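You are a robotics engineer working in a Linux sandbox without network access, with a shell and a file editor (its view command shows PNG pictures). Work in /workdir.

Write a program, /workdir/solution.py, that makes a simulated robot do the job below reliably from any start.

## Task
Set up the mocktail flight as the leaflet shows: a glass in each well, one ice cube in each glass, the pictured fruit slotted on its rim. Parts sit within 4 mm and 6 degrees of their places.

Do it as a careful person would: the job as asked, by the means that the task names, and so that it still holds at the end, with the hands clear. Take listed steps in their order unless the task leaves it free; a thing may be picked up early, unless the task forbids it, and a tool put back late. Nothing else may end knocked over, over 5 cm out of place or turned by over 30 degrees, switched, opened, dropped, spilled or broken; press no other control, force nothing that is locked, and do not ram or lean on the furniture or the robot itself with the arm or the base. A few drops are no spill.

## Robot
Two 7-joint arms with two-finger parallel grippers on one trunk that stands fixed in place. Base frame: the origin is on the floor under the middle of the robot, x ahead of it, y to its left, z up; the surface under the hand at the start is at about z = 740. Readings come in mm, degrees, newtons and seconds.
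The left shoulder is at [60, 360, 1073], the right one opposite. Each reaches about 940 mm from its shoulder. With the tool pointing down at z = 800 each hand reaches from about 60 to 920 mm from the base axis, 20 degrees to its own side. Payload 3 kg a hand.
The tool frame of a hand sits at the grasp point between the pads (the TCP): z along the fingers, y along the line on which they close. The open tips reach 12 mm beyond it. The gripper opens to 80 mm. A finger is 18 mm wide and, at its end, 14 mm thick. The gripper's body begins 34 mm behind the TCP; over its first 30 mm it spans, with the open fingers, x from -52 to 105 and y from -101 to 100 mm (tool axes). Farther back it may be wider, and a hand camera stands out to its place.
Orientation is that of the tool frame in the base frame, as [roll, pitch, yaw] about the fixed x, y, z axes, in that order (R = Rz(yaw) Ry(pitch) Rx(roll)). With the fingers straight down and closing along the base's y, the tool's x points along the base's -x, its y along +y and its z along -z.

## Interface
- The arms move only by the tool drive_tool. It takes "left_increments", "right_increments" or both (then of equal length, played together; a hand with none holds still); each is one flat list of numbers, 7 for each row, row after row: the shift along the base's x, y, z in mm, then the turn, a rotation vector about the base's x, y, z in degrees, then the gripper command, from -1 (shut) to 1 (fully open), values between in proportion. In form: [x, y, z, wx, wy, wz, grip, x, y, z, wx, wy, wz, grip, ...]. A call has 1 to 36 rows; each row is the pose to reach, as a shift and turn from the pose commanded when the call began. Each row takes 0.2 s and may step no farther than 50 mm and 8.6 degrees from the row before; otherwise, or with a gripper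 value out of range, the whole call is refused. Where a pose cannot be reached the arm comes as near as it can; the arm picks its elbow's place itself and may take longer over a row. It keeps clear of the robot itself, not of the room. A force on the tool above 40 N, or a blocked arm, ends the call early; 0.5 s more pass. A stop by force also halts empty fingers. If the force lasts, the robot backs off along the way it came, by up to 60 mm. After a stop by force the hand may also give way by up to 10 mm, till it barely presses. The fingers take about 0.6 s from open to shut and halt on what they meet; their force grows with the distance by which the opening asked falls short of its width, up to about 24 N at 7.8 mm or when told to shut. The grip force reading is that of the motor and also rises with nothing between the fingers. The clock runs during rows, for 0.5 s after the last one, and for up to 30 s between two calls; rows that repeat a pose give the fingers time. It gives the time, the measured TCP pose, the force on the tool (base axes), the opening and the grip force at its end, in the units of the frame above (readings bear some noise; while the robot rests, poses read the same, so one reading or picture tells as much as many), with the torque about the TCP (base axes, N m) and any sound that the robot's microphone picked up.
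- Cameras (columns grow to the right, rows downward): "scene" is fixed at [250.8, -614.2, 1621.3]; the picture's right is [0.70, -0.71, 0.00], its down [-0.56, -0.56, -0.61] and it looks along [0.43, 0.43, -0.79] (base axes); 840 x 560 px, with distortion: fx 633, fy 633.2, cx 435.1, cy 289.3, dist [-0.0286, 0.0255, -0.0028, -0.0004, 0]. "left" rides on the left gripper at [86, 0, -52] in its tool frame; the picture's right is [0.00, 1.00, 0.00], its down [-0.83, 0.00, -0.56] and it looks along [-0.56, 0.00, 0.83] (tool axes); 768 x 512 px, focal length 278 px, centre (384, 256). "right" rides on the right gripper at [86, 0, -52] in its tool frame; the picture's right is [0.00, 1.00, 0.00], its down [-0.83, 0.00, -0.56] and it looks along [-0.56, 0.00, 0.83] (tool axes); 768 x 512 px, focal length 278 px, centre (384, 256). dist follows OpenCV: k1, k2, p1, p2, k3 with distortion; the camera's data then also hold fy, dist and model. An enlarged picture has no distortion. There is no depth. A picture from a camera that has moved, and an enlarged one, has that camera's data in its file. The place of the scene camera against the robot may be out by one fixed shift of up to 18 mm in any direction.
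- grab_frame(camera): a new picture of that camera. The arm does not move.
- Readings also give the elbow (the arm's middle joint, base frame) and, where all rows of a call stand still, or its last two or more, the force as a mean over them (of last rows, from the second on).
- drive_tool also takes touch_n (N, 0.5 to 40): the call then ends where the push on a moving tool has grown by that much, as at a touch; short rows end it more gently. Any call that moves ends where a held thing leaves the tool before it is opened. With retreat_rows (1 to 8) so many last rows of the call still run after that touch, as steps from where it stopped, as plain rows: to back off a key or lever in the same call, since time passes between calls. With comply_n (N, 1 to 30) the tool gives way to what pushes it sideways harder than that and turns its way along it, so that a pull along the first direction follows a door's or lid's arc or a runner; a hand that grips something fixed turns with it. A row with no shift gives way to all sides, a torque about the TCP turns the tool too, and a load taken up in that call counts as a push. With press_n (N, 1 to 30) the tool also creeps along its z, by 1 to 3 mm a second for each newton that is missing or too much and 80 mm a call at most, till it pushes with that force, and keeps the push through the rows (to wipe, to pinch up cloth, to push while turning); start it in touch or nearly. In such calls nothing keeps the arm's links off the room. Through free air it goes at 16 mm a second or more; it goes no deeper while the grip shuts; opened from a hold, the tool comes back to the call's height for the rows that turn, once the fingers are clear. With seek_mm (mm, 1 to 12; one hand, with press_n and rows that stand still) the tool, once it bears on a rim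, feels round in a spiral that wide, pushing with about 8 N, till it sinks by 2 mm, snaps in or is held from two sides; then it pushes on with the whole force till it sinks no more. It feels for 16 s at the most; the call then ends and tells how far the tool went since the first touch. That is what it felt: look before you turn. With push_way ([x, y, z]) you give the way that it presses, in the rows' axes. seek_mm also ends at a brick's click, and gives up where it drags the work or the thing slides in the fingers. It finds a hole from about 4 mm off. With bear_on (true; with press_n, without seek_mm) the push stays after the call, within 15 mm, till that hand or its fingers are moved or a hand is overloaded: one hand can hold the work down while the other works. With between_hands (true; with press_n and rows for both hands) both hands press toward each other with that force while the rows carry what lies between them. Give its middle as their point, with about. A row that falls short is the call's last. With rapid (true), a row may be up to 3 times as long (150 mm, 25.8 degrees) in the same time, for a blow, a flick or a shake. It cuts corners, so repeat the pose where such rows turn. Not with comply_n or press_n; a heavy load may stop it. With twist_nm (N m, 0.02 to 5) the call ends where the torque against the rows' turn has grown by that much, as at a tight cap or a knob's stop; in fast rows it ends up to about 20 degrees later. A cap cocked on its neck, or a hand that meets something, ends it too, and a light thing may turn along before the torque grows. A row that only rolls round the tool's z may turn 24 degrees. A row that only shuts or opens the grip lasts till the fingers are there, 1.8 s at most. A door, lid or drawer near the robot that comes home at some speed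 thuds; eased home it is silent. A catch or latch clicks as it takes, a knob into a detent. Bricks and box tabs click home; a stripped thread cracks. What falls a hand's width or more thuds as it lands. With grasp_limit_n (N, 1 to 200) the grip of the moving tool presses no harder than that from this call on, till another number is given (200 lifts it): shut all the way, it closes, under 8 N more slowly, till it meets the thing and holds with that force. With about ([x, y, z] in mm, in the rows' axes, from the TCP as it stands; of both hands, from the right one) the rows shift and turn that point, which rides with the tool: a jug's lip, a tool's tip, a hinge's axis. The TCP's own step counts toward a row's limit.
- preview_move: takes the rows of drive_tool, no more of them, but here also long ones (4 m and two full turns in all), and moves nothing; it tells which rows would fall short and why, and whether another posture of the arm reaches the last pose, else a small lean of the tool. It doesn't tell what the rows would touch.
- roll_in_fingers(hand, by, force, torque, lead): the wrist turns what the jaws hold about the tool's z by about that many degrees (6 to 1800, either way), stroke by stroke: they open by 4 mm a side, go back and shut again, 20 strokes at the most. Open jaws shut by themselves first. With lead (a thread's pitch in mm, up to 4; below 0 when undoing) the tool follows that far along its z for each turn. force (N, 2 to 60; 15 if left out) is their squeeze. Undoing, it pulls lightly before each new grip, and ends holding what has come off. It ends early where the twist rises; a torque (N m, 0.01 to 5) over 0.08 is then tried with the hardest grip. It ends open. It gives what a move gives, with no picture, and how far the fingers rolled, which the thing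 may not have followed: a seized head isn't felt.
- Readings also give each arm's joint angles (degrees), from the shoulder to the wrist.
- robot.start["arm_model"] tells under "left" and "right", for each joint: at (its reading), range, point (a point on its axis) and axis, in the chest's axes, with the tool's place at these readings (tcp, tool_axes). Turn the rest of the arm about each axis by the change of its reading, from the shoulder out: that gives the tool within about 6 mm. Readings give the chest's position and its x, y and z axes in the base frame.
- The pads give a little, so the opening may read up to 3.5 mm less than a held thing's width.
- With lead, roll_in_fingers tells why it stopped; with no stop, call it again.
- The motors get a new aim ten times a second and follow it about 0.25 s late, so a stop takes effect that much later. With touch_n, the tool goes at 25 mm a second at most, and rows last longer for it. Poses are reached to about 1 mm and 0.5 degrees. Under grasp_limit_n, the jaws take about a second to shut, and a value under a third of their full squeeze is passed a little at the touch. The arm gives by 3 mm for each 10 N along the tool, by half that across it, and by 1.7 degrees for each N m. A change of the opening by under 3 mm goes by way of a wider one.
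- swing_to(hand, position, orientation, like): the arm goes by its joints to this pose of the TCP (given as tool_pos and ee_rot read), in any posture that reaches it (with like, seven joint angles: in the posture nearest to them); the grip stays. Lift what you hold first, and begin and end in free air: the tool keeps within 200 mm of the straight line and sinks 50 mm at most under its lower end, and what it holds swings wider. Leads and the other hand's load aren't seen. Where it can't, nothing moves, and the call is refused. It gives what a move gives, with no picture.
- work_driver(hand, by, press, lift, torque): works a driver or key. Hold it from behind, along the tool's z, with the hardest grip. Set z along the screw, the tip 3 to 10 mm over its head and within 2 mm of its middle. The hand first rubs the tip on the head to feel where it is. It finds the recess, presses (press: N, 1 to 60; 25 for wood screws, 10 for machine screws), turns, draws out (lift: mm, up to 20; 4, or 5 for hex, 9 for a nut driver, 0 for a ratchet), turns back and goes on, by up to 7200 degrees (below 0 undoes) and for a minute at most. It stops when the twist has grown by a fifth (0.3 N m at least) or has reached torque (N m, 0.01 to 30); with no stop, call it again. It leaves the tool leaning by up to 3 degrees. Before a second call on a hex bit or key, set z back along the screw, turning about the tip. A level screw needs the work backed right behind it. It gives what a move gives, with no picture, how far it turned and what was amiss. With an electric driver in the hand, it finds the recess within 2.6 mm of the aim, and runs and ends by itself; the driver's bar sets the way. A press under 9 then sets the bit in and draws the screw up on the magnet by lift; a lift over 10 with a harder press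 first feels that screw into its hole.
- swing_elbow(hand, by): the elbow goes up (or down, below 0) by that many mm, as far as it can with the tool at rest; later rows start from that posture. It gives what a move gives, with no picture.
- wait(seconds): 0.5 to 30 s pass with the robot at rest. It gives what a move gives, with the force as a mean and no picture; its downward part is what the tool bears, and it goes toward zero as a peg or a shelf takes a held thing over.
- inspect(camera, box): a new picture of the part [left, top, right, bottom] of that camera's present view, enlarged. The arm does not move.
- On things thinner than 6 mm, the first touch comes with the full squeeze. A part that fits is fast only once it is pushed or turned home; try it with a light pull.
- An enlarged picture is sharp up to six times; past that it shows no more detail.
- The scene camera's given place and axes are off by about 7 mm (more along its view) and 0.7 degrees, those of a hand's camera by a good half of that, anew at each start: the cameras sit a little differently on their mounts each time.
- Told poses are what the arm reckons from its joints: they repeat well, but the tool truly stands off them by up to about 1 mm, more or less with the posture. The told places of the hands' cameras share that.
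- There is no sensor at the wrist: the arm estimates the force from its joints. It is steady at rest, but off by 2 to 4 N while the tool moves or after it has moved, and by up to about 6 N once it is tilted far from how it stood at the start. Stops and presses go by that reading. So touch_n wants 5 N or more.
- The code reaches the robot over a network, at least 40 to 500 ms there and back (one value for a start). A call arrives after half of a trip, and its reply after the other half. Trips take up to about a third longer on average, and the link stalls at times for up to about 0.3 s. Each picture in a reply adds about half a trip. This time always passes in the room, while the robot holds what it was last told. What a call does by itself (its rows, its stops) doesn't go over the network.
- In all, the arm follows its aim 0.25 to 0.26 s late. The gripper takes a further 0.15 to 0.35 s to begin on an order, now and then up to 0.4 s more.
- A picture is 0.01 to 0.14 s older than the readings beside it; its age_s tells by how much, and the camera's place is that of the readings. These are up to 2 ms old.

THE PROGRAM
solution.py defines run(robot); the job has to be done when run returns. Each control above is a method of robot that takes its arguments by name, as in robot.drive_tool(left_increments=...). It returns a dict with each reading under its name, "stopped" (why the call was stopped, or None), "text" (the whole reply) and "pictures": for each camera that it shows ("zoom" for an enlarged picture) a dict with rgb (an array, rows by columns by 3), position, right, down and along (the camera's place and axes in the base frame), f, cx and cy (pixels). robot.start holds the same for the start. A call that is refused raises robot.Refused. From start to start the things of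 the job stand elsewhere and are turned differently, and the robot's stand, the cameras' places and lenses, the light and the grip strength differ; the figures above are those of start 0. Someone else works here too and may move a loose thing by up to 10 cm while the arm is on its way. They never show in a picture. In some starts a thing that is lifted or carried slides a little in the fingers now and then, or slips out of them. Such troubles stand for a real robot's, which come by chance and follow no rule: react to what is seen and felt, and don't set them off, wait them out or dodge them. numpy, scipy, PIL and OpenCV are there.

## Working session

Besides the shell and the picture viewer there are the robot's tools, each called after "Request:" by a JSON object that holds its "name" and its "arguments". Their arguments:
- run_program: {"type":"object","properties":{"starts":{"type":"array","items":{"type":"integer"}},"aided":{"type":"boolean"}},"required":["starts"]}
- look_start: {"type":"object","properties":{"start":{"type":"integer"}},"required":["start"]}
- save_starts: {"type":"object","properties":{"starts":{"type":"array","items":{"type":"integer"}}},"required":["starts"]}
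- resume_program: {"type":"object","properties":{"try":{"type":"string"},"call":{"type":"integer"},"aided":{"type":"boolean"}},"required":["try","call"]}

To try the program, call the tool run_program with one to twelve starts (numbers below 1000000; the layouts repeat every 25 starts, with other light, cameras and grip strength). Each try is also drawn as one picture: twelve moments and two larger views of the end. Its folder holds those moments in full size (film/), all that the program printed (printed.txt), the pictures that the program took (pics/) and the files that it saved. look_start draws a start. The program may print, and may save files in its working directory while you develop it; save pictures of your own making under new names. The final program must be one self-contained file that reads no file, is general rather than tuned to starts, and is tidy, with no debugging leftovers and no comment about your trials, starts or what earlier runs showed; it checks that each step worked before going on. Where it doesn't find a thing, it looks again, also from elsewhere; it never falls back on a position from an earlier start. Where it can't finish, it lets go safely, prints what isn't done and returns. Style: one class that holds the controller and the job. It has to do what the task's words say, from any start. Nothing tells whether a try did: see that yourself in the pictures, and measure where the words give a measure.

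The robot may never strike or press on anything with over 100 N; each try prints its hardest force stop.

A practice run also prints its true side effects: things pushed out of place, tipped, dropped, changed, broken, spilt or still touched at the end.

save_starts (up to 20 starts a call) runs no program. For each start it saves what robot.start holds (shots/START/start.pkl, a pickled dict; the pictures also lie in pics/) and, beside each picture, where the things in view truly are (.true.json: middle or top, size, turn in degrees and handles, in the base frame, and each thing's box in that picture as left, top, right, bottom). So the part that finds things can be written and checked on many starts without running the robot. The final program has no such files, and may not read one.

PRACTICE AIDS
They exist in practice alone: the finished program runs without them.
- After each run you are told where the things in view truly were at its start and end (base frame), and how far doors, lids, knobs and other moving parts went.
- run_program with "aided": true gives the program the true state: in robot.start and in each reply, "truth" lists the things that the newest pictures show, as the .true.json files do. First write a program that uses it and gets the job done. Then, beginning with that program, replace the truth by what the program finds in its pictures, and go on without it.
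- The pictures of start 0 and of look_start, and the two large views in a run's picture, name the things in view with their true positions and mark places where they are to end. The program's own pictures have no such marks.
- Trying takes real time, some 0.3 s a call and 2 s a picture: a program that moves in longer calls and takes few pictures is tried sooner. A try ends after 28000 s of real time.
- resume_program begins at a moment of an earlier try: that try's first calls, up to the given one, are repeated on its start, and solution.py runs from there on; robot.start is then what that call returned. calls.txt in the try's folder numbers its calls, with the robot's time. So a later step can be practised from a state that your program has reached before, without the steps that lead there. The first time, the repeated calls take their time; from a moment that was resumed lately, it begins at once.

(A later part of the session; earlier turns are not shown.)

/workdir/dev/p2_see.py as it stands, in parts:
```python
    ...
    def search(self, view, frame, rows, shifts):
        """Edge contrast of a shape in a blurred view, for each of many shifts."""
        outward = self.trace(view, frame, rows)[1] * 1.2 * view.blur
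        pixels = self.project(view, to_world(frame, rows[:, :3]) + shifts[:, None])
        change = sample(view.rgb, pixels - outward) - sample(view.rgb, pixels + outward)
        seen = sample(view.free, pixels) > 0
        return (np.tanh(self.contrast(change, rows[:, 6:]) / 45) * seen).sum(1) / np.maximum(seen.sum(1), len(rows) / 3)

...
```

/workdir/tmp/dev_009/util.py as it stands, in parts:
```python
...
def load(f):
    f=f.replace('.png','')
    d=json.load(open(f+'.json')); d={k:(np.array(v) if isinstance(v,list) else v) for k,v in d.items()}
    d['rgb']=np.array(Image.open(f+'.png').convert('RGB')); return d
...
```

View /workdir/tmp/a.png

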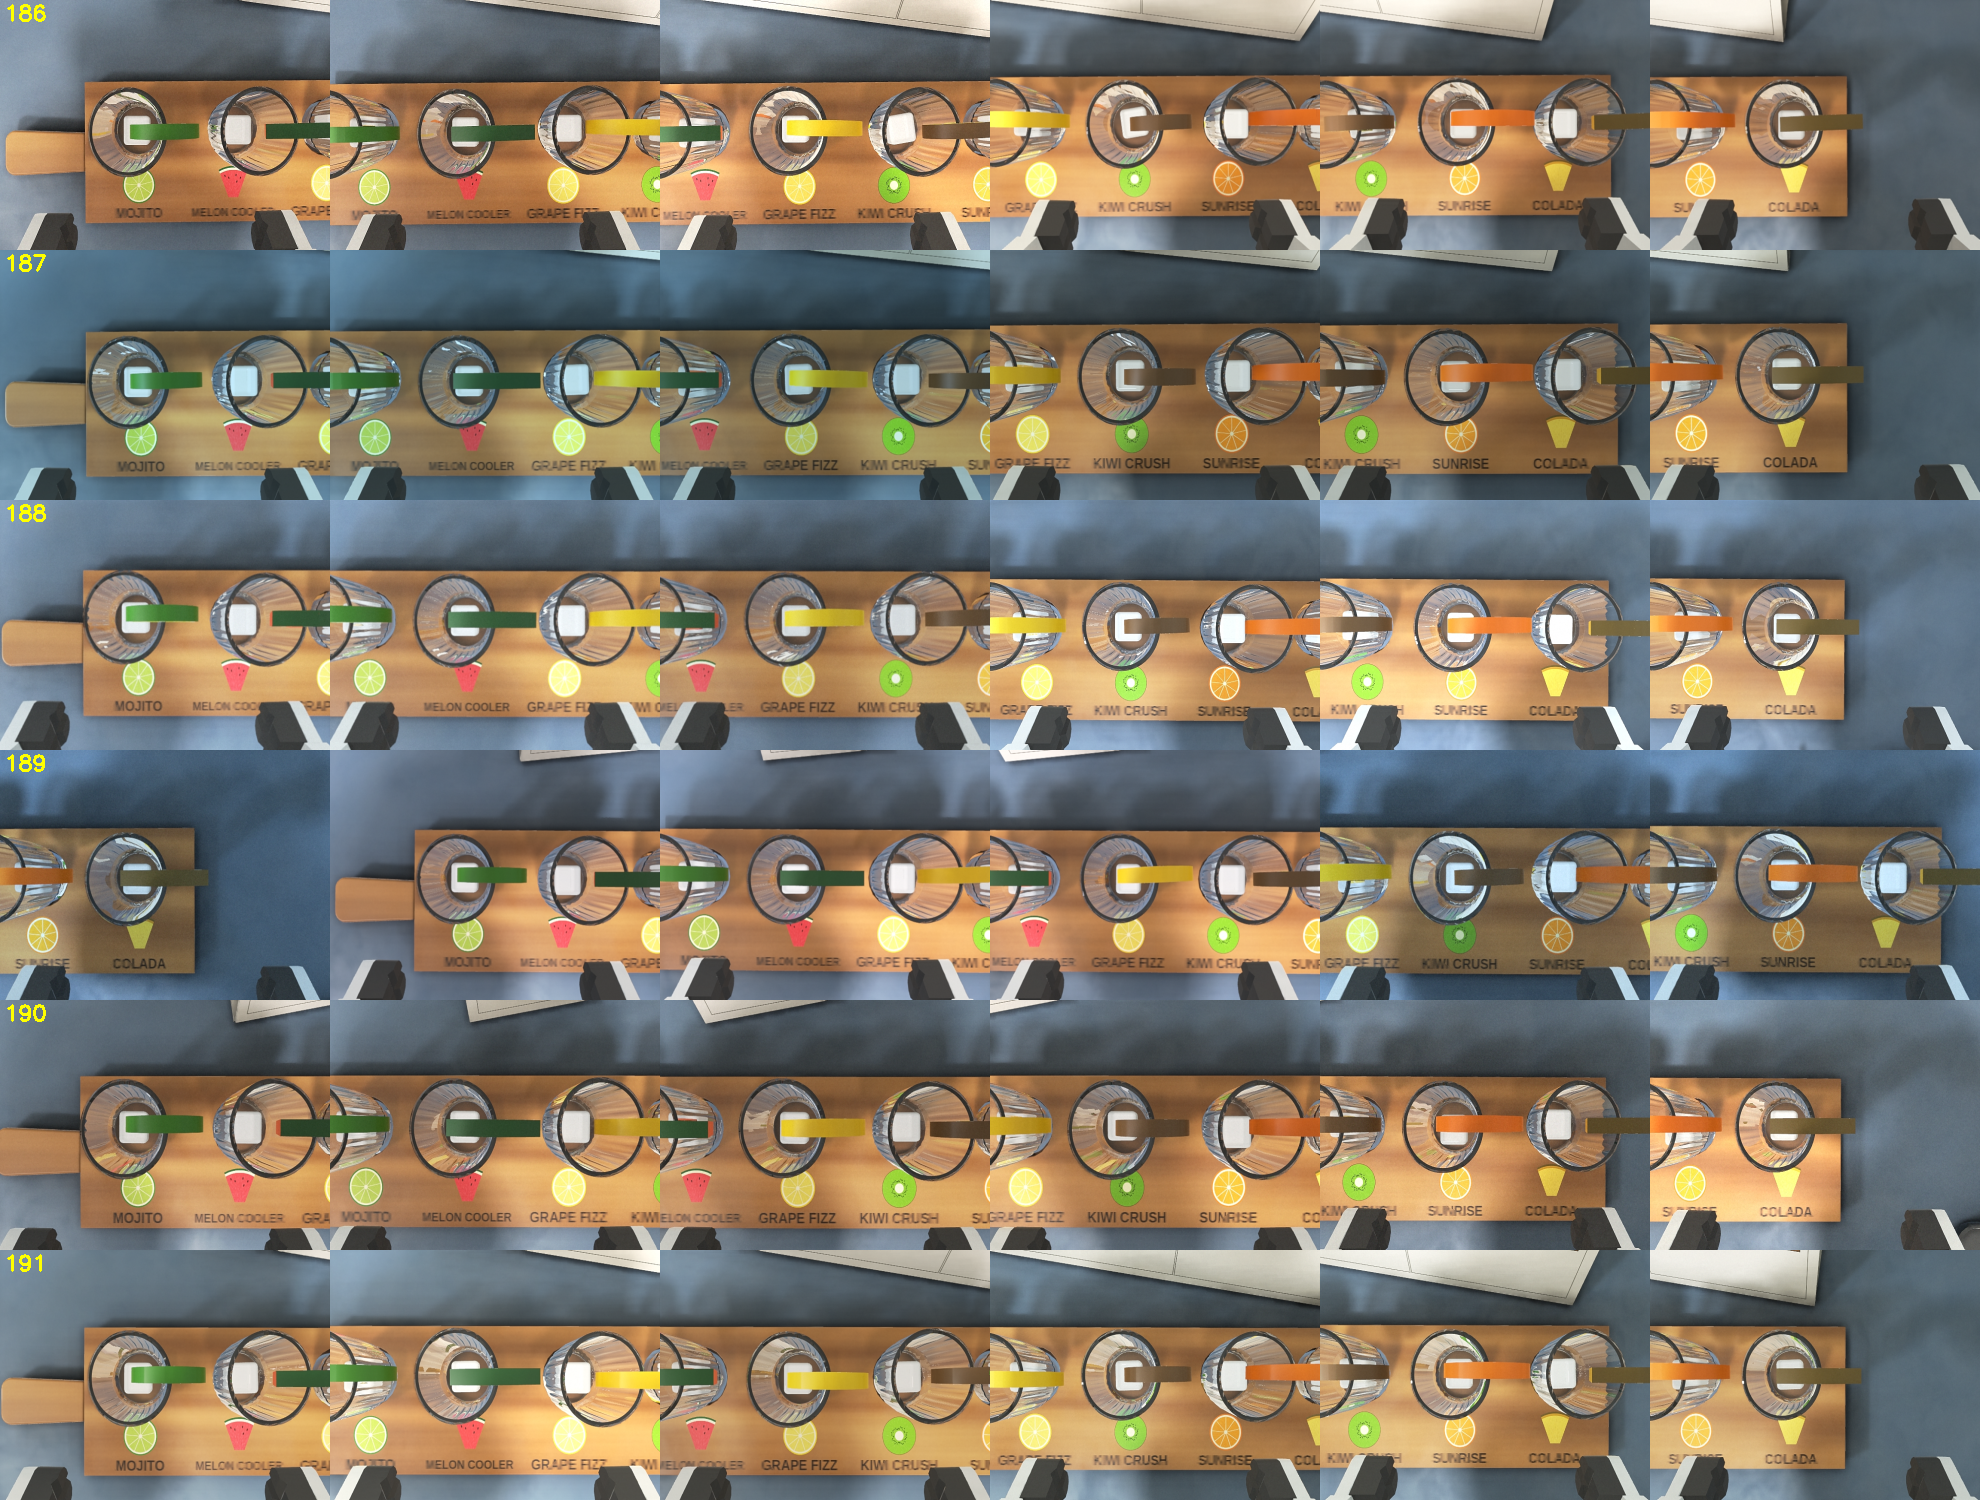

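View /workdir/tmp/b.png

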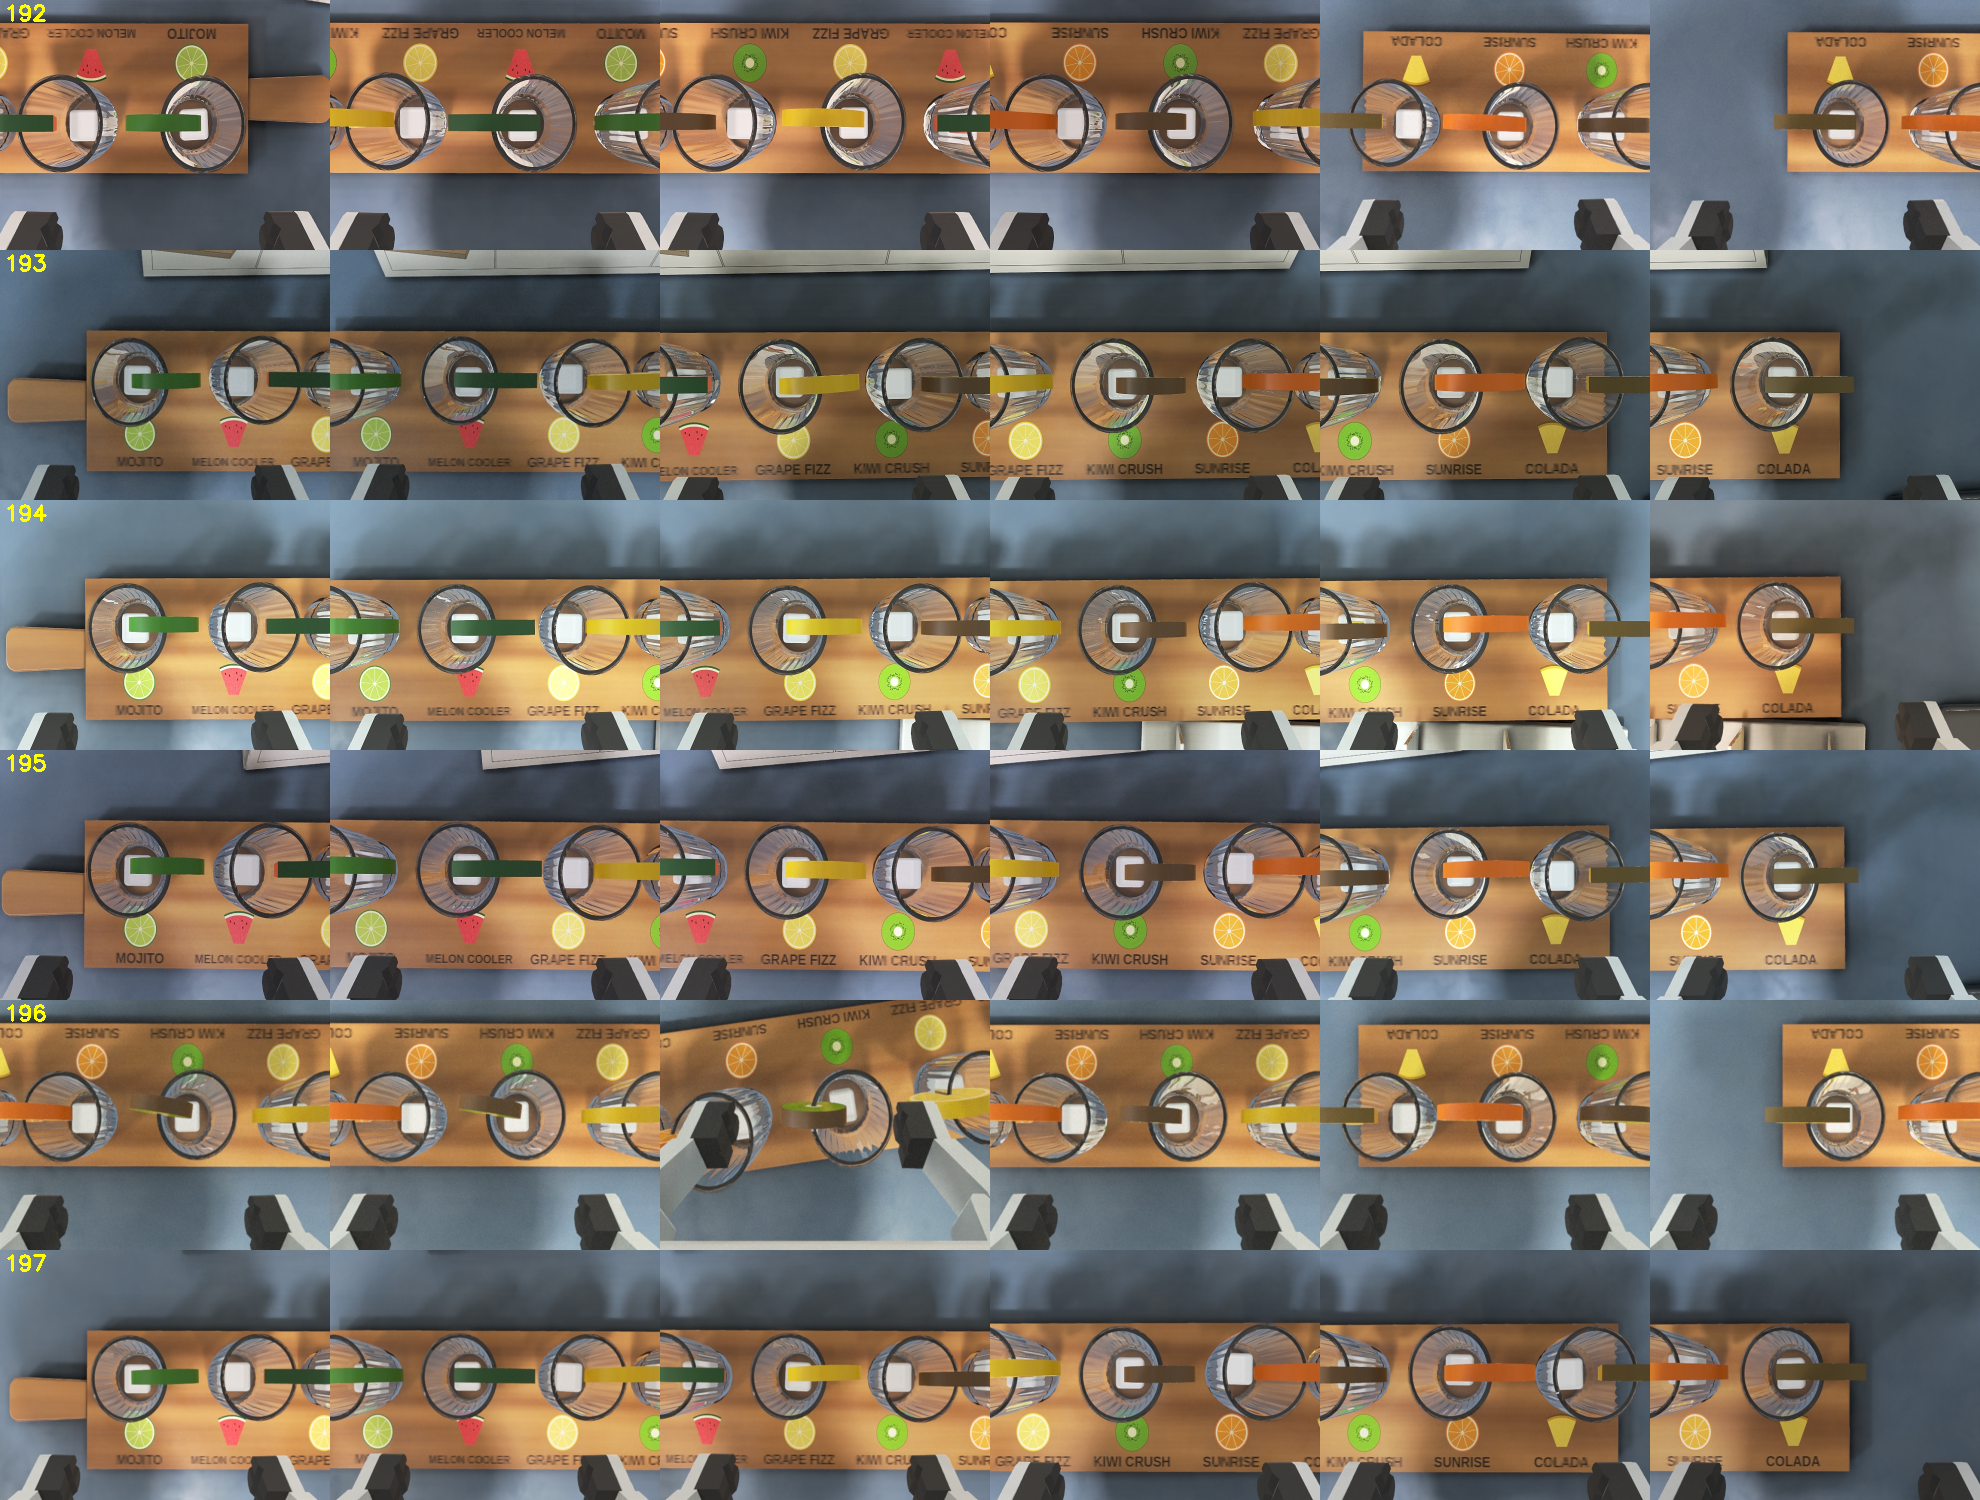

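```bash
cd /workdir && cat > tmp/seq.py <<'EOF'
import glob,json,sys,cv2,numpy as np
def num(f): return int(f.split('/')[-1].split('_')[0])
def strip(run,p,yaw,n=16,half=55,dist=140):
    out=[]
    for f in sorted(glob.glob(f'runs/{run}/pics/*_zoom.json'),key=num):
        c=json.load(open(f)); e=np.array(c['position'])
        if np.hypot(*(e[:2]-p[:2]))>dist: continue
        R=np.array([c['right'],c['down'],c['along']])
        a=np.radians(yaw); u=np.array([np.cos(a),np.sin(a),0]); v=np.array([np.sin(a),-np.cos(a),0])
        g=np.linspace(-half,half,240); P=np.array(p)+g[None,:,None]*u+g[:,None,None]*v
        q=(P-e)@R.T; m=(q[...,:2]/q[...,2:]*c['f']+[c['cx'],c['cy']]).astype(np.float32)
        im=cv2.remap(cv2.imread(f[:-4]+'png'),m[...,0],m[...,1],cv2.INTER_CUBIC)
        if (im.sum(2)==0).mean()>0.5: continue
        cv2.putText(im,str(num(f)),(4,20),0,0.7,(0,255,255),2); out.append(im)
    out=out[-n:]; out+=[out[0]*0]*(n-len(out)); return np.vstack([np.hstack(out[i:i+8]) for i in range(0,n,8)])
if __name__=='__main__':
    cv2.imwrite('tmp/a.png',np.vstack([strip('041_start186',[870,-97,810],-82,16,dist=80),strip('041_start196',[846,175,810],-89,32,dist=80)]))
EOF
python tmp/seq.py; sed -n 1,70p dev/p2_see.py | head -56; python - <<'EOF'
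import re
s=open('solution.py').read()
def show(n):
    m=re.search(r'\n    def '+n+r'\(.*?(?=\n    def |\n    # ---)',s,re.S); print(m.group(0))
for n in 'locate best_fit fit refine find_edges contrast fruit_likeness colour_match edges_of'.split(): show(n)
EOF
```

```text
    # ---------------------------------------------------------------- pictures

    def make_view(self, hand, picture, tool, width):
        """A picture with its corrected camera and a mask of what the own hand leaves free."""
        mount = self.mount[hand]
        view = Record(hand=hand, picture=picture, tool=tool, width=width, rgb=np.asarray(picture["rgb"], np.float32),
                      eye=to_world(tool, mount.pos), axes=(tool.rot @ mount.rot).T,
                      f=picture["f"], centre=np.array([picture["cx"], picture["cy"]]) - 0.5)
        view = self.corrected(view, self.camera_fix[hand])
        view.free = np.pad(np.ones(np.subtract(view.rgb.shape[:2], 8), np.uint8), 4)
        palm_row = self.project(view, to_world(tool, [[20, 0, -34], [24, 0, -60]]))[:, 1].min()
        view.free[max(0, int(palm_row) - 4):] = 0
        for block in self.finger_blocks(width):
            view = self.without(view, to_world(tool, block))
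        return view

    def remade(self, view):
        return self.make_view(view.hand, view.picture, view.tool, view.width)

    def balanced(self, view):
        """The view with its colour cast taken out, going by the table's blue top."""
        points = lattice(range(590, 900, 10), range(-560, 561, 10), (TABLE,))
        colours = sample(view.rgb, self.project(view, points[self.shown(view, points)])[None])[0]
        warmth = self.warmth(colours)
        blue = np.median(colours[warmth <= np.percentile(warmth, 40)], axis=0) + 1
        return Record(**{**vars(view), "rgb": view.rgb * np.float32(TABLE_HUE) * blue[1] / blue})

    @staticmethod
    def whitened(view):
        """The view in greys that are the lighter the whiter a thing is, which sets ice off from all but glare."""
        red, green, blue = cv2.split(view.rgb)
        whiteness = 1.5 * cv2.min(cv2.min(red, green), blue) - 0.5 * cv2.max(cv2.max(red, green), blue)
        glare = cv2.erode(np.uint8(np.min(view.picture["rgb"], axis=-1) > 235), np.ones((9, 9)))
        return Record(**{**vars(view), "rgb": cv2.merge([np.maximum(whiteness, 0)] * 3),
                         "free": view.free & (1 - glare)})

    @staticmethod
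    def hazed(view):
        """The view in greys that are the lighter the paler a colour is, as it is behind a lying glass."""
        return Record(**{**vars(view), "rgb": cv2.merge([320 * (view.rgb.min(-1) + 5) / (view.rgb.max(-1) + 5)] * 3)})

    @staticmethod
    def corrected(view, fix):
        return Record(**{**vars(view), "eye": view.eye + fix[:3] @ view.axes, "axes": turn(fix[3:]) @ view.axes})

    @staticmethod
    def unmasked(view):
        return Record(**{**vars(view), "free": np.ones_like(view.free)})

    def without(self, view, corners):
        """The view with the hull of these corners masked out."""
        hull = cv2.convexHull(np.round(self.project(view, corners)).astype(np.int32))
        free = cv2.polylines(cv2.fillConvexPoly(view.free.copy(), hull, 0), [hull], True, 0, 7)
        return Record(**{**vars(view), "free": free})

    def look(self, hand, at=None, zoom=2.0):

    def locate(self, view, part):
        """The part as a close view shows it, or None if it isn't there. A cube may lie on any face."""
        yaws = {"glass": (0,), "cube": range(-90, 90, 10)}.get(part.kind, range(-16, 17, 4))
        guesses = [part]
        if part.kind == "cube":
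            guesses = [Record(kind="cube", pos=part.pos, rot=yawed(yaw_of(part.rot)) @ turn([0, tip, 0]))
                       for tip in (0, 90)]
        fits = [self.fit(view, guess, within=7, yaws=yaws, spread=(20, 20, 3, 0.01, 0.01, 20)) for guess in guesses]
        found = max(fits, key=lambda fit: fit.quality - 0.02 * (lean_of(fit.rot) > 45))
        found.well = part.well
        return found if found.quality > 0.72 else None


    def best_fit(self, views, thing, **options):
        """The best fit among the views that show the thing most fully and squarely, marked down if no other agrees."""
        def merit(view):
            rows = self.edges_of(thing, view)
            return self.shown(view, to_world(thing, rows[:, :3])).mean() - apart(view.eye, thing.pos) / 1500

        fits = []
        for view in sorted(views, key=merit)[::-1][:4]:
            fits.append(self.fit(view, thing, **options))
            best = max(fits, key=lambda fit: fit.quality + 0.3 * fit.seen)
            if len(fits) > 1 and best.quality < 0.5:
                break
        second = max((fit.quality for fit in fits if fit is not best and apart(fit.pos, best.pos) < 4), default=0.3)
        best.quality = (2 * best.quality + second) / 3
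        return best


    def fit(self, view, thing, within=0.0, yaws=(0,), spread=(20, 20, 0.01, 0.01, 0.01, 20), squash=1.0):
        """The thing where the view shows it, sought so far round and at these turns."""
        if thing.kind == "cube":
            view = self.whitened(view)
        if within:
            step = max(1.0, within / 14)
            shifts = lattice(*[np.arange(-within, within + 0.1, step)] * 2, (0,))
            soft = self.blurred(view, max(1.2, 0.7 * step * view.f / np.linalg.norm(thing.pos - view.eye)))
            trials = [Record(kind=thing.kind, pos=thing.pos, rot=yawed(yaw) @ thing.rot) for yaw in yaws]
            thing = max((self.best_shift([soft], trial, shifts, squash) for trial in trials),
                        key=lambda trial: trial.quality)
        return self.refine([view], thing, spread, squash)


    def refine(self, views, thing, spread, squash=1.0):
        """The thing brought onto the edges in these views, with the share of its edges that were found as its quality.

        The spread tells how freely it may shift and turn.
        """
        def posed(change):
            return Record(kind=thing.kind, pos=thing.pos + change[:3], rot=turn(change[3:]) @ thing.rot, well=None)

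        change = np.zeros(6)
        for reach in (2.2, 1.4, 0.8):
            sights = [(view, self.squashed_edges(posed(change), view, squash)) for view in views]
            change = self.align(lambda c: [(view, posed(c), rows) for view, rows in sights],
                                change, np.array(spread, float), reach)
        result = posed(change)
        found = [self.find_edges(view, result, rows, 1.1) for view, rows in sights]
        seen = np.concatenate([edges.seen for edges in found])
        result.seen, result.quality = seen.mean(), sum(edges.close.sum() for edges in found) / max(seen.sum(), 20)
        return result


    def find_edges(self, view, frame, rows, reach):
        """For each edge row, the best edge in the picture within reach (mm) across it."""
        pixels, outward = self.trace(view, frame, rows)
        scale = view.f / np.median((to_world(frame, rows[:, :3]) - view.eye) @ view.axes[2])
        span = max(1.5, reach * scale)
        steps = np.arange(-np.ceil(span) - 2, np.ceil(span) + 2.1, 0.5)
        lines = pixels[:, None] + outward[:, None] * steps[:, None]
        along = outward[:, None, ::-1] * [1, -1]
        profiles = sum(sample(view.rgb, lines + k * along) for k in (-1.5, 0, 1.5)) / 3
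        change = -10 * gaussian_filter1d(profiles, 2, axis=1, order=1)
        strength = self.contrast(change, rows[:, None, 6:])
        peaks = (strength >= np.roll(strength, 1, 1)) & (strength >= np.roll(strength, -1, 1))
        merit = np.where(peaks & (abs(steps) <= span), strength * np.exp(-0.7 * (steps / span) ** 2), 0)
        best = np.clip(merit.argmax(1), 1, len(steps) - 2)
        before, top, after = (strength[np.arange(len(best)), best + k] for k in (-1, 0, 1))
        offset = steps[best] + 0.25 * np.clip((before - after) / (before - 2 * top + after - 1e-6), -1, 1)
        seen = sample(view.free, pixels[None])[0] > 0
        sharp = seen & (merit.max(1) > 0) & (top > 7)
        return Record(pixels=pixels + outward * offset[:, None], outward=outward, span=span,
                      scale=scale, seen=seen, sharp=sharp,
                      close=sharp & (abs(offset) < max(1.1, 0.7 * scale)))


    def contrast(change, tints):
        return np.where(tints.any(-1), (change * tints).sum(-1), np.linalg.norm(change, axis=-1))


    def fruit_likeness(self, view, fruit, shifts):
        """How well the colours of peel and flesh suit this fruit, for each shift of it; not a number where hidden."""
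        profile = self.fruit_profile(fruit.kind)
        top = profile[(abs(profile[:, 1]) < 17) & (profile[:, 2] > 0)]
        eye = unit(to_local(fruit, view.eye))
        face = [np.sign(eye[0]) * FRUIT_HALF_THICKNESS, 0, 0]
        patches = ((np.vstack([top + [x, 0, 0] for x in (-2, 2)]), FRUITS[fruit.kind].peel, eye[2] > 0.5),
                   (np.vstack([top * share + face for share in (0.3, 0.55)]), FRUITS[fruit.kind].flesh,
                    abs(eye[0]) > 0.4))
        likeness = []
        for points, colour, faces_eye in patches:
            pixels = self.project(view, to_world(fruit, points) + shifts[:, None])
            match = self.colour_match(sample(view.rgb, pixels), colour).mean(1)
            likeness.append(np.where(faces_eye & (sample(view.free, pixels) > 0).all(1), match, np.nan))
        return likeness

    @staticmethod

    def colour_match(rgb, colour):
        """Near one where the hue is that of the colour, with leeway in brightness and saturation."""
        off = cv2.cvtColor(np.float32(rgb) / 255, cv2.COLOR_RGB2HSV) - colour
        leeway = 25 if colour[0] > 70 else 13
        return np.exp(-(wrap(off[..., 0], 360) / leeway) ** 2 - (off[..., 1] / 0.3) ** 2 - (off[..., 2] / 0.45) ** 2)


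    def edges_of(self, thing, view):
        """The edges that a thing shows in a view, in the thing's frame."""
        kind, eye = thing.kind, to_local(thing, view.eye)
        if kind == "glass" and is_fallen(thing):
            wall = np.vstack([circle([0, 0, z], radius) for radius, z in GLASS_PROFILE])
            rows = curve(self.silhouette(wall, eye), LIGHTER, 3)
            radii, heights = np.transpose(GLASS_PROFILE[::-1])
            rows[:, :2] = unit(rows[:, :2]) * np.interp(rows[:, 2:3], heights, radii)
            return rows
        if kind == "glass":
            inner, outer = (circle([0, 0, 0], radius, 40) for radius in RIM_RADII)
            return np.vstack([curve(inner, LIGHTER, 4), curve(outer, DARKER, 4)])
        if kind == "cube":
            return curve(self.silhouette(self.corners(kind), eye), LIGHTER, 1.5)
        if kind == "board":
            x, y = BOARD_HALF
            rows = [self.averted(curve([(-x, -y, 0), (x, -y, 0), (x, y, 0), (-x, y, 0)], WARMER, 9), eye)]
            for well in range(6):
                hole = circle([WELL_PITCH * (well - 2.5), WELL_Y, 0], WELL_RADIUS, 24)
                rows.append(self.averted(curve(hole[::-1], (0.8, 0.5, 0.2), 6), eye))
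            round_pictures = ((0, 14.4, (0, 0.8, 0.6)), (2, 14.9, (0, 1, 0)),
                              (3, 14.5, (-0.6, 0.8, 0)), (4, 14.6, (0, 0.7, 0.7)))
            for well, radius, tint in round_pictures:
                rows.append(curve(circle([WELL_PITCH * (well - 2.5), PICTURE_Y, 0.7], radius, 24), tint, 6))
            return np.vstack(rows)
        if kind == "rack":
            x, y = RACK_HALF
            top = FIN_TOP - RACK_TOP
            rows = [self.averted(curve([(-x, -y, 0), (x, -y, 0), (x, y, 0), (-x, y, 0)], (0.9, 0.3, -0.2), 4), eye)]
            for fin, side in product(FIN_YS, (-1.5, 1.5)):
                ends = [(-FIN_HALF, fin + side, top), (FIN_HALF, fin + side, top)]
                rows.append(self.averted(curve(ends if side < 0 else ends[::-1], ANY, 6, closed=False), eye))
            return np.vstack(rows)
        outline = curve(self.silhouette(self.corners(kind), eye), ANY, 2)
        rows = [outline[(abs(outline[:, 1]) > 5) | (outline[:, 2] > 0)]]
        if abs(eye[0]) > 0.2 * np.linalg.norm(eye):
            face = [np.sign(eye[0]) * FRUIT_HALF_THICKNESS, 0, 0]
            mouth = self.fruit_profile(kind)[0, 2]
            slot = [(0, -4.6, mouth), (0, -2.1, mouth + 6), (0, -2.1, 0),
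                    (0, 2.1, 0), (0, 2.1, mouth + 6), (0, 4.6, mouth)]
            rows.append(curve(np.add(slot, face), ANY, 2, closed=False))
        return np.vstack(rows)

    @staticmethod
```

View /workdir/tmp/a.png

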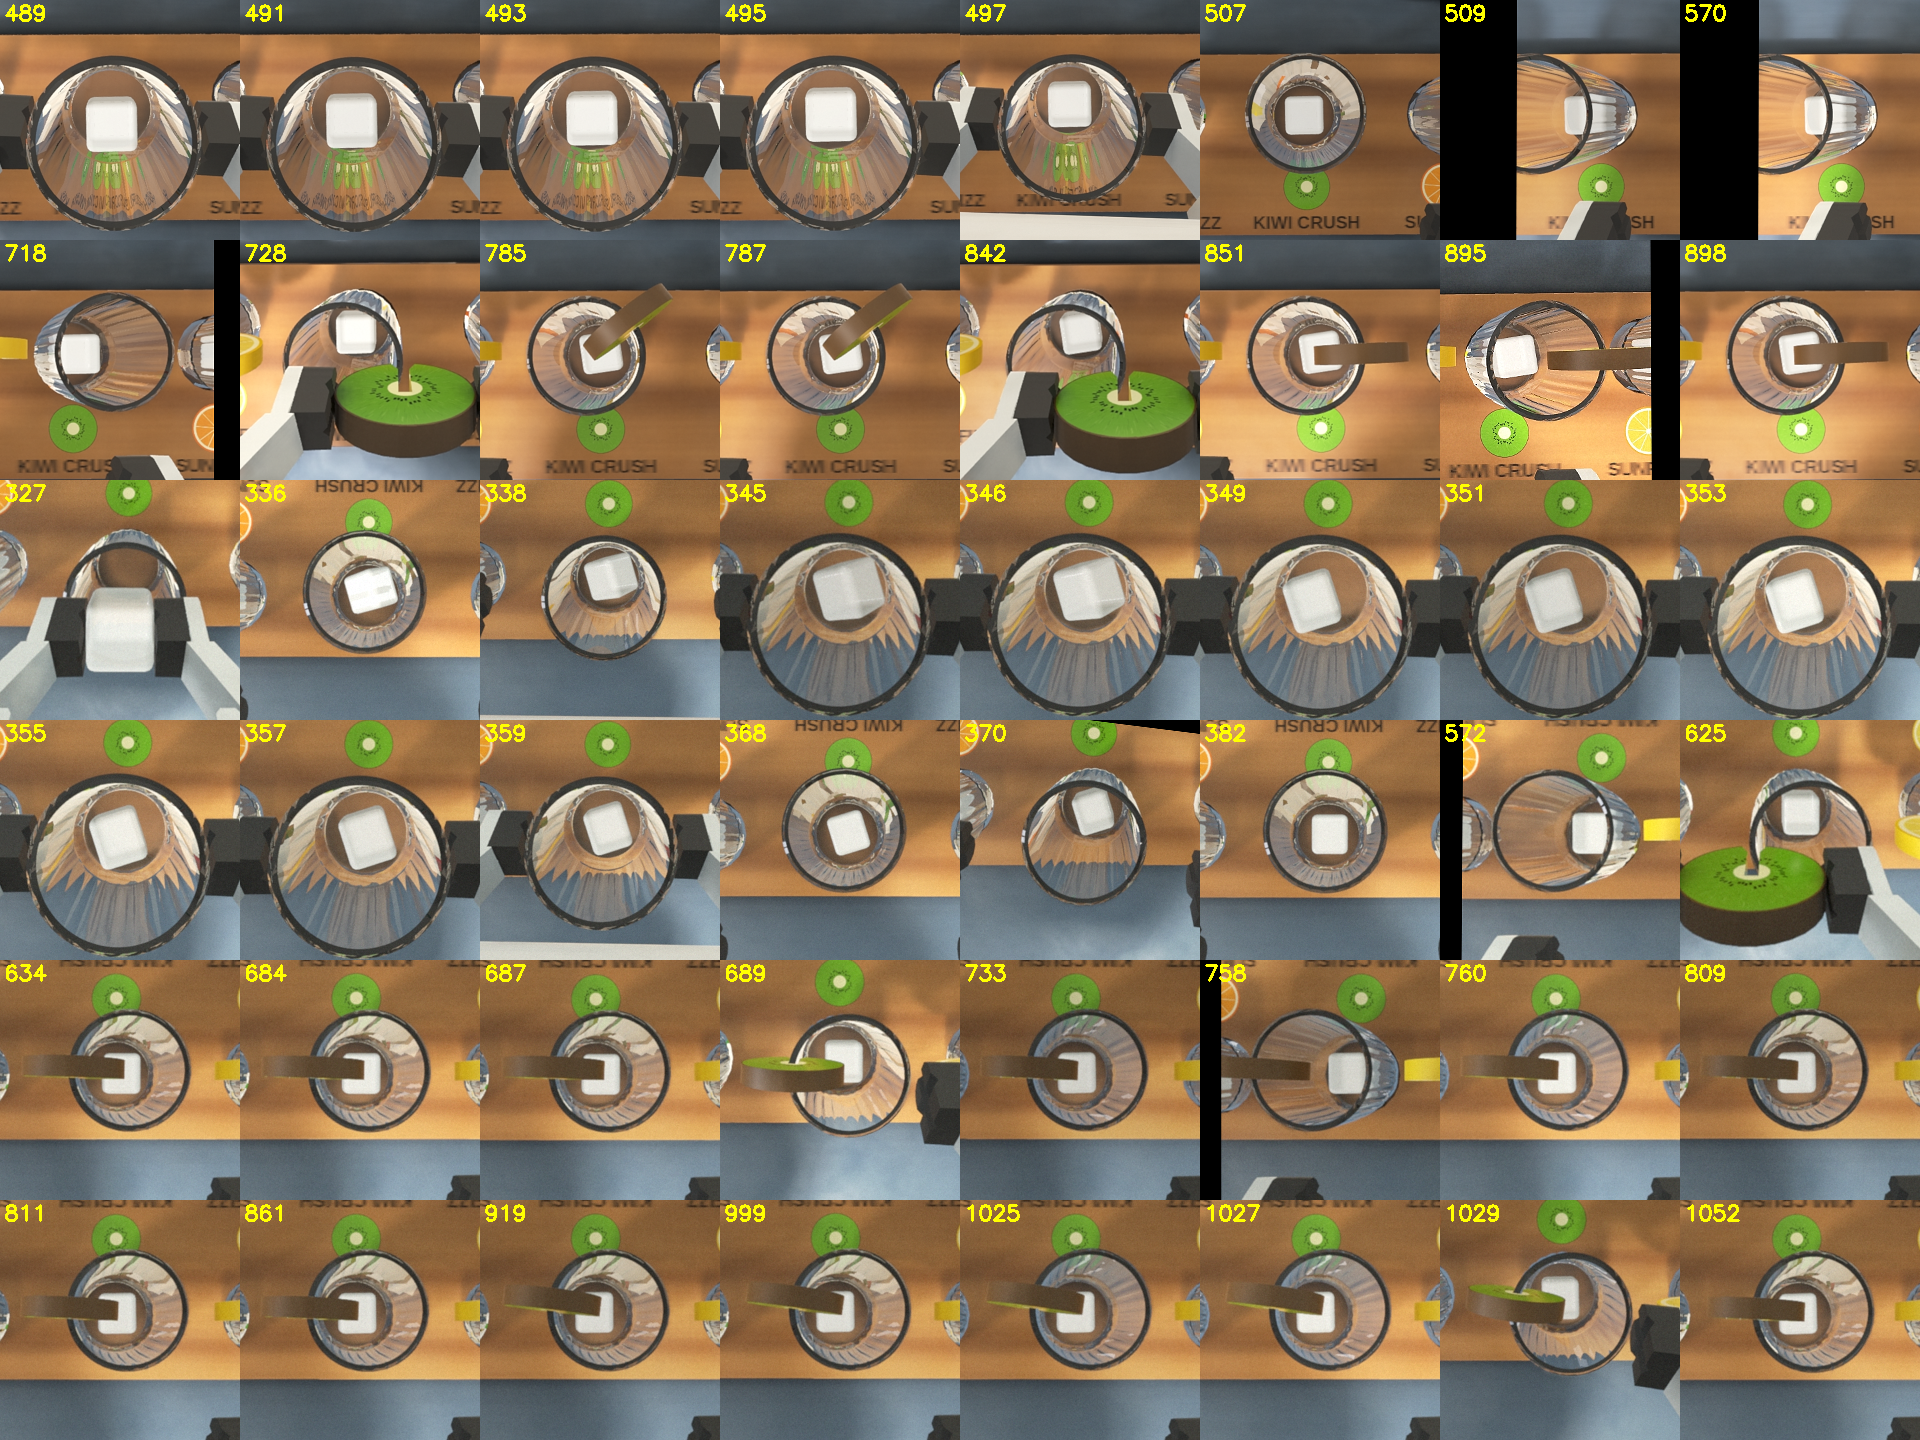

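```bash
cd /workdir && grep -n "    def " dev/p3_plan.py | sed 's/.*def //; s/(.*//' | tr '\n' ' '; cat > tmp/show.py <<'EOF'
import re,sys
s=open('solution.py').read()
for n in sys.argv[1:]:
    m=re.search(r'\n    def '+n+r'\(.*?(?=\n    def |\n    # ---|\n    @)',s,re.S); print(m.group(0).strip('\n') if m else 'NO '+n)
EOF
python tmp/show.py __init__ get_ready look_for_board survey plan plan_aside shift_stray place_for is_icy tool; sed -n '/^    def rack_places/,/^    def plan(/p' dev/p3_plan.py; cat runs/041_start189/pics/$(ls runs/041_start189/pics | grep left.json | sed -n 2p); ls runs/041_start189/pics | grep png | head -30 | tr '\n' ' '
```

```text
body_points finger_points wrist_points well place_for block_of block_on board_blocks furnishing_blocks known_parts obstacles room_beside clearance strain width_of fingertip_drop ways_to_hold all_grips grips grip_to_turn link free_fins free_spots resting_places plan cheapest lift_over arm_points low_path height_for_load height_for_arm is_near plan_aside strain_round least_lift holds_on_stray stray_grips best_move resting plan_righting plan_laying plan_stray pick_cost touch_point can_slide touch_to_slide plan_slide plan_pull swept_by reach_cost pull_needed     def __init__(self, robot):
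        self.robot, self.state = robot, robot.start
        self.aim = {hand: self.tool(hand) for hand in SIDE}
        self.opening = {hand: 80.0 for hand in SIDE}
        self.held = {hand: None for hand in SIDE}  # in the tool's frame
        self.span = {}  # how wide each load is between the fingers
        self.unreached = {hand: [] for hand in SIDE}  # poses of which the arms have fallen short
        self.way_back = {}  # where each hand took its load from, and with which grip
        self.mount = {hand: self.mount_of(hand, robot.start["pictures"][hand]) for hand in SIDE}
        self.camera_fix = {hand: np.zeros(6) for hand in SIDE}
        self.body = self.body_points()
        self.board = self.rack = self.tray = self.leaflet = self.table = None
        self.rounds, self.troubled = 0, False
        self.loose = []  # parts that wait
        self.placed, self.sound = set(), set()  # kind and well of the parts that are in place, and seen to sit well
        self.astray = set()  # kinds of which a part was lost on the way
    def get_ready(self):
        """Takes up the working posture, corrects the cameras and notes what is on the table."""
        pads = []
        for hand in SIDE:
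            self.swing_home(hand)
        for hand in SIDE:
            self.opening[hand] = 80.0
            self.travel(hand, *self.station(hand, *STATIONS[0]))
            pads.append(self.look(hand, at=self.tool(hand).pos))
            self.calibrate_on_pads(pads[-1])
        views = self.look_for_board()
        self.calibrate_on_board(views, [self.remade(view) for view in pads])
        self.survey([self.balanced(self.remade(view)) for view in views])
    def look_for_board(self):
        for _ in range(3):
            views = self.look_round()
            board = self.find_board(views)
            if board:
                self.board = board
                return views
        raise RuntimeError("the board is not to be seen")
    def survey(self, views):
        self.note_parts(views)
        self.note_strays(views, self.astray)
        if self.missing():
            views = views + self.look_round()
            self.note_parts(views)
            self.note_strays(views, KINDS)
    def plan(self, parts, goal):
        """The part that is best taken to the goal, and its way there as pairs of leg and place."""
        puts = self.grips(goal, self.obstacles(but=goal), "put")
        picks = [self.grips(part, self.obstacles(but=part), "pick") for part in parts]
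        legs = [self.link(grips, puts) for grips in picks]
        plans = [Record(part=part, way=[(leg, goal)], cost=leg.cost) for part, leg in zip(parts, legs)]
        blocks = self.obstacles(but=parts[0] if len(parts) == 1 else None)
        for tried, rest in enumerate(self.resting_places(goal, blocks)):
            if min(plan.cost for plan in plans) < RELAY_COST + tried:
                break
            there = self.grips(rest, blocks, "put")
            onward = self.link(there, puts)
            for part, grips in zip(parts, picks):
                leg = self.link(grips, there)
                plans.append(Record(part=part, way=[(leg, rest), (onward, goal)],
                                    cost=leg.cost + onward.cost + RELAY_COST))
        return self.cheapest(plans)
    def plan_aside(self, parts, swept):
        """The part that is best moved out of a space, and its way to a resting place."""
        plans = []
        for part in parts:
            blocks = self.obstacles(but=part)
            picks = self.grips(part, blocks, "pick")
            for rest in [rest for rest in self.resting_places(part, blocks) if not self.is_near(rest, swept, 15)][:4]:
                leg = self.link(picks, self.grips(rest, blocks, "put"))
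                plans.append(Record(part=part, way=[(leg, rest)], cost=leg.cost))
        return self.cheapest(plans)
    def shift_stray(self, part):
        """Takes a stray part as it lies, turns it and sets it down."""
        move = self.plan_stray(part)
        grip, place, hand, pose = move.grip, move.place, move.grip.hand, move.grip.pose
        self.go_to(hand, pose.pos + 45 * UP, pose.rot, grip.opening)
        self.home_in(hand, pose.pos, pose.rot, np.zeros(3), (36, 34, 32))
        self.try_move(hand, at_height(self.aim[hand].pos, pose.pos[2]), step=4, touch_n=7)
        if self.tool(hand).pos[2] > pose.pos[2] + 1:
            self.move(hand, at_height(self.aim[hand].pos, self.tool(hand).pos[2] + 0.8), step=2)
        self.shut_on(hand, place.kind, grip.width)
        origin = Record(**vars(placed_in(pose, grip.held)), well=None)
        self.held[hand] = seen_from(self.tool(hand), origin)
        self.forget(part)
        self.way_back[hand] = origin, Record(hand=hand, heading=yaw_of(origin.rot))
        put = Record(hand=hand, heading=yaw_of(place.rot))
        pos, rot = self.over(place, put)
        self.move(hand, at_height(pose.pos, max(pose.pos[2] + 36, pos[2])), step=8)
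        self.convey(hand, pos, rot)
        if not self.lower(place, put):
            raise RuntimeError("it does not go down into its place")
        self.let_go(hand)
        if place.kind == "glass" and lean_of(place.rot) < GLASS_RIGHTING_LEAN:
            place = thing_at("glass", at_height(to_world(place, -GLASS_HEIGHT * UP), TABLE + GLASS_HEIGHT))
        self.loose.append(place)
    def place_for(self, kind, index, angle=0):
        """The part as the leaflet shows it at this well, or turned from there by an angle about the well."""
        rim = WELL_FLOOR + GLASS_HEIGHT
        z = rim - GLASS_DEPTH + CUBE_HALF[2] if kind == "cube" else rim
        heading = yaw_of(self.board.rot) + angle
        seat = FRUIT_SEAT * (kind in FRUITS) * yawed(heading)[:, 0]
        place = thing_at(kind, self.well(index, z) + seat, wrap(heading + 90, 180))
        place.well = index
        return place
    def is_icy(self, view, cube):
        colour = self.colour_at(view, to_world(cube, lattice((-6, 0, 6), (-6, 0, 6), (8,))))
        return colour.min() > 0.68 * colour.max() and colour.min() > 60
    def tool(self, hand):
        return Record(pos=np.array(self.state[hand + "_tool_pos"], float),
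                      rot=Rotation.from_euler("xyz", self.state[hand + "_ee_rot"], degrees=True).as_matrix())
{"position": [811.3, 431.1, 1061.4], "right": [0.2387, -0.9711, 0.003], "down": [-0.9711, -0.2387, 0.0019], "along": [-0.0012, -0.0033, -1.0], "f": 277.8, "cx": 384.0, "cy": 256.0, "age_s": 0.027}000_left.png 000_right.png 000_scene.png 005_zoom.png 008_zoom.png 012_right.png 014_right.png 017_right.png 019_right.png 022_right.png 024_left.png 027_left.png 029_left.png 032_left.png 034_left.png 037_right.png 039_zoom.png 040_right.png 050_zoom.png 062_zoom.png 065_right.png 067_zoom.png 068_right.png 077_zoom.png 089_zoom.png 091_right.png 093_zoom.png 094_right.png 103_zoom.png 115_zoom.png 
```

Request:
{"name": "save_starts", "arguments": {"starts": [174,175,176,177,178,179,180,181,182,183,184,185]}}

```text
shots/174: start.pkl, pics/000_scene.true.json, pics/000_right.true.json, pics/000_left.true.json
shots/175: start.pkl, pics/000_scene.true.json, pics/000_right.true.json, pics/000_left.true.json
shots/176: start.pkl, pics/000_scene.true.json, pics/000_right.true.json, pics/000_left.true.json
shots/177: start.pkl, pics/000_scene.true.json, pics/000_right.true.json, pics/000_left.true.json
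shots/178: start.pkl, pics/000_scene.true.json, pics/000_right.true.json, pics/000_left.true.json
shots/179: start.pkl, pics/000_scene.true.json, pics/000_right.true.json, pics/000_left.true.json
shots/180: start.pkl, pics/000_scene.true.json, pics/000_right.true.json, pics/000_left.true.json
shots/181: start.pkl, pics/000_scene.true.json, pics/000_right.true.json, pics/000_left.true.json
shots/182: start.pkl, pics/000_scene.true.json, pics/000_right.true.json, pics/000_left.true.json
shots/183: start.pkl, pics/000_scene.true.json, pics/000_right.true.json, pics/000_left.true.json
shots/184: start.pkl, pics/000_scene.true.json, pics/000_right.true.json, pics/000_left.true.json
shots/185: start.pkl, pics/000_scene.true.json, pics/000_right.true.json, pics/000_left.true.json
```

Request:
{"name": "save_starts", "arguments": {"starts": [186,187,188,189,190,191,192,193,194,195,196,197]}}

```text
shots/186: start.pkl, pics/000_scene.true.json, pics/000_right.true.json, pics/000_left.true.json
shots/187: start.pkl, pics/000_scene.true.json, pics/000_right.true.json, pics/000_left.true.json
shots/188: start.pkl, pics/000_scene.true.json, pics/000_right.true.json, pics/000_left.true.json
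shots/189: start.pkl, pics/000_scene.true.json, pics/000_right.true.json, pics/000_left.true.json
shots/190: start.pkl, pics/000_scene.true.json, pics/000_right.true.json, pics/000_left.true.json
shots/191: start.pkl, pics/000_scene.true.json, pics/000_right.true.json, pics/000_left.true.json
shots/192: start.pkl, pics/000_scene.true.json, pics/000_right.true.json, pics/000_left.true.json
shots/193: start.pkl, pics/000_scene.true.json, pics/000_right.true.json, pics/000_left.true.json
shots/194: start.pkl, pics/000_scene.true.json, pics/000_right.true.json, pics/000_left.true.json
shots/195: start.pkl, pics/000_scene.true.json, pics/000_right.true.json, pics/000_left.true.json
shots/196: start.pkl, pics/000_scene.true.json, pics/000_right.true.json, pics/000_left.true.json
shots/197: start.pkl, pics/000_scene.true.json, pics/000_right.true.json, pics/000_left.true.json
```

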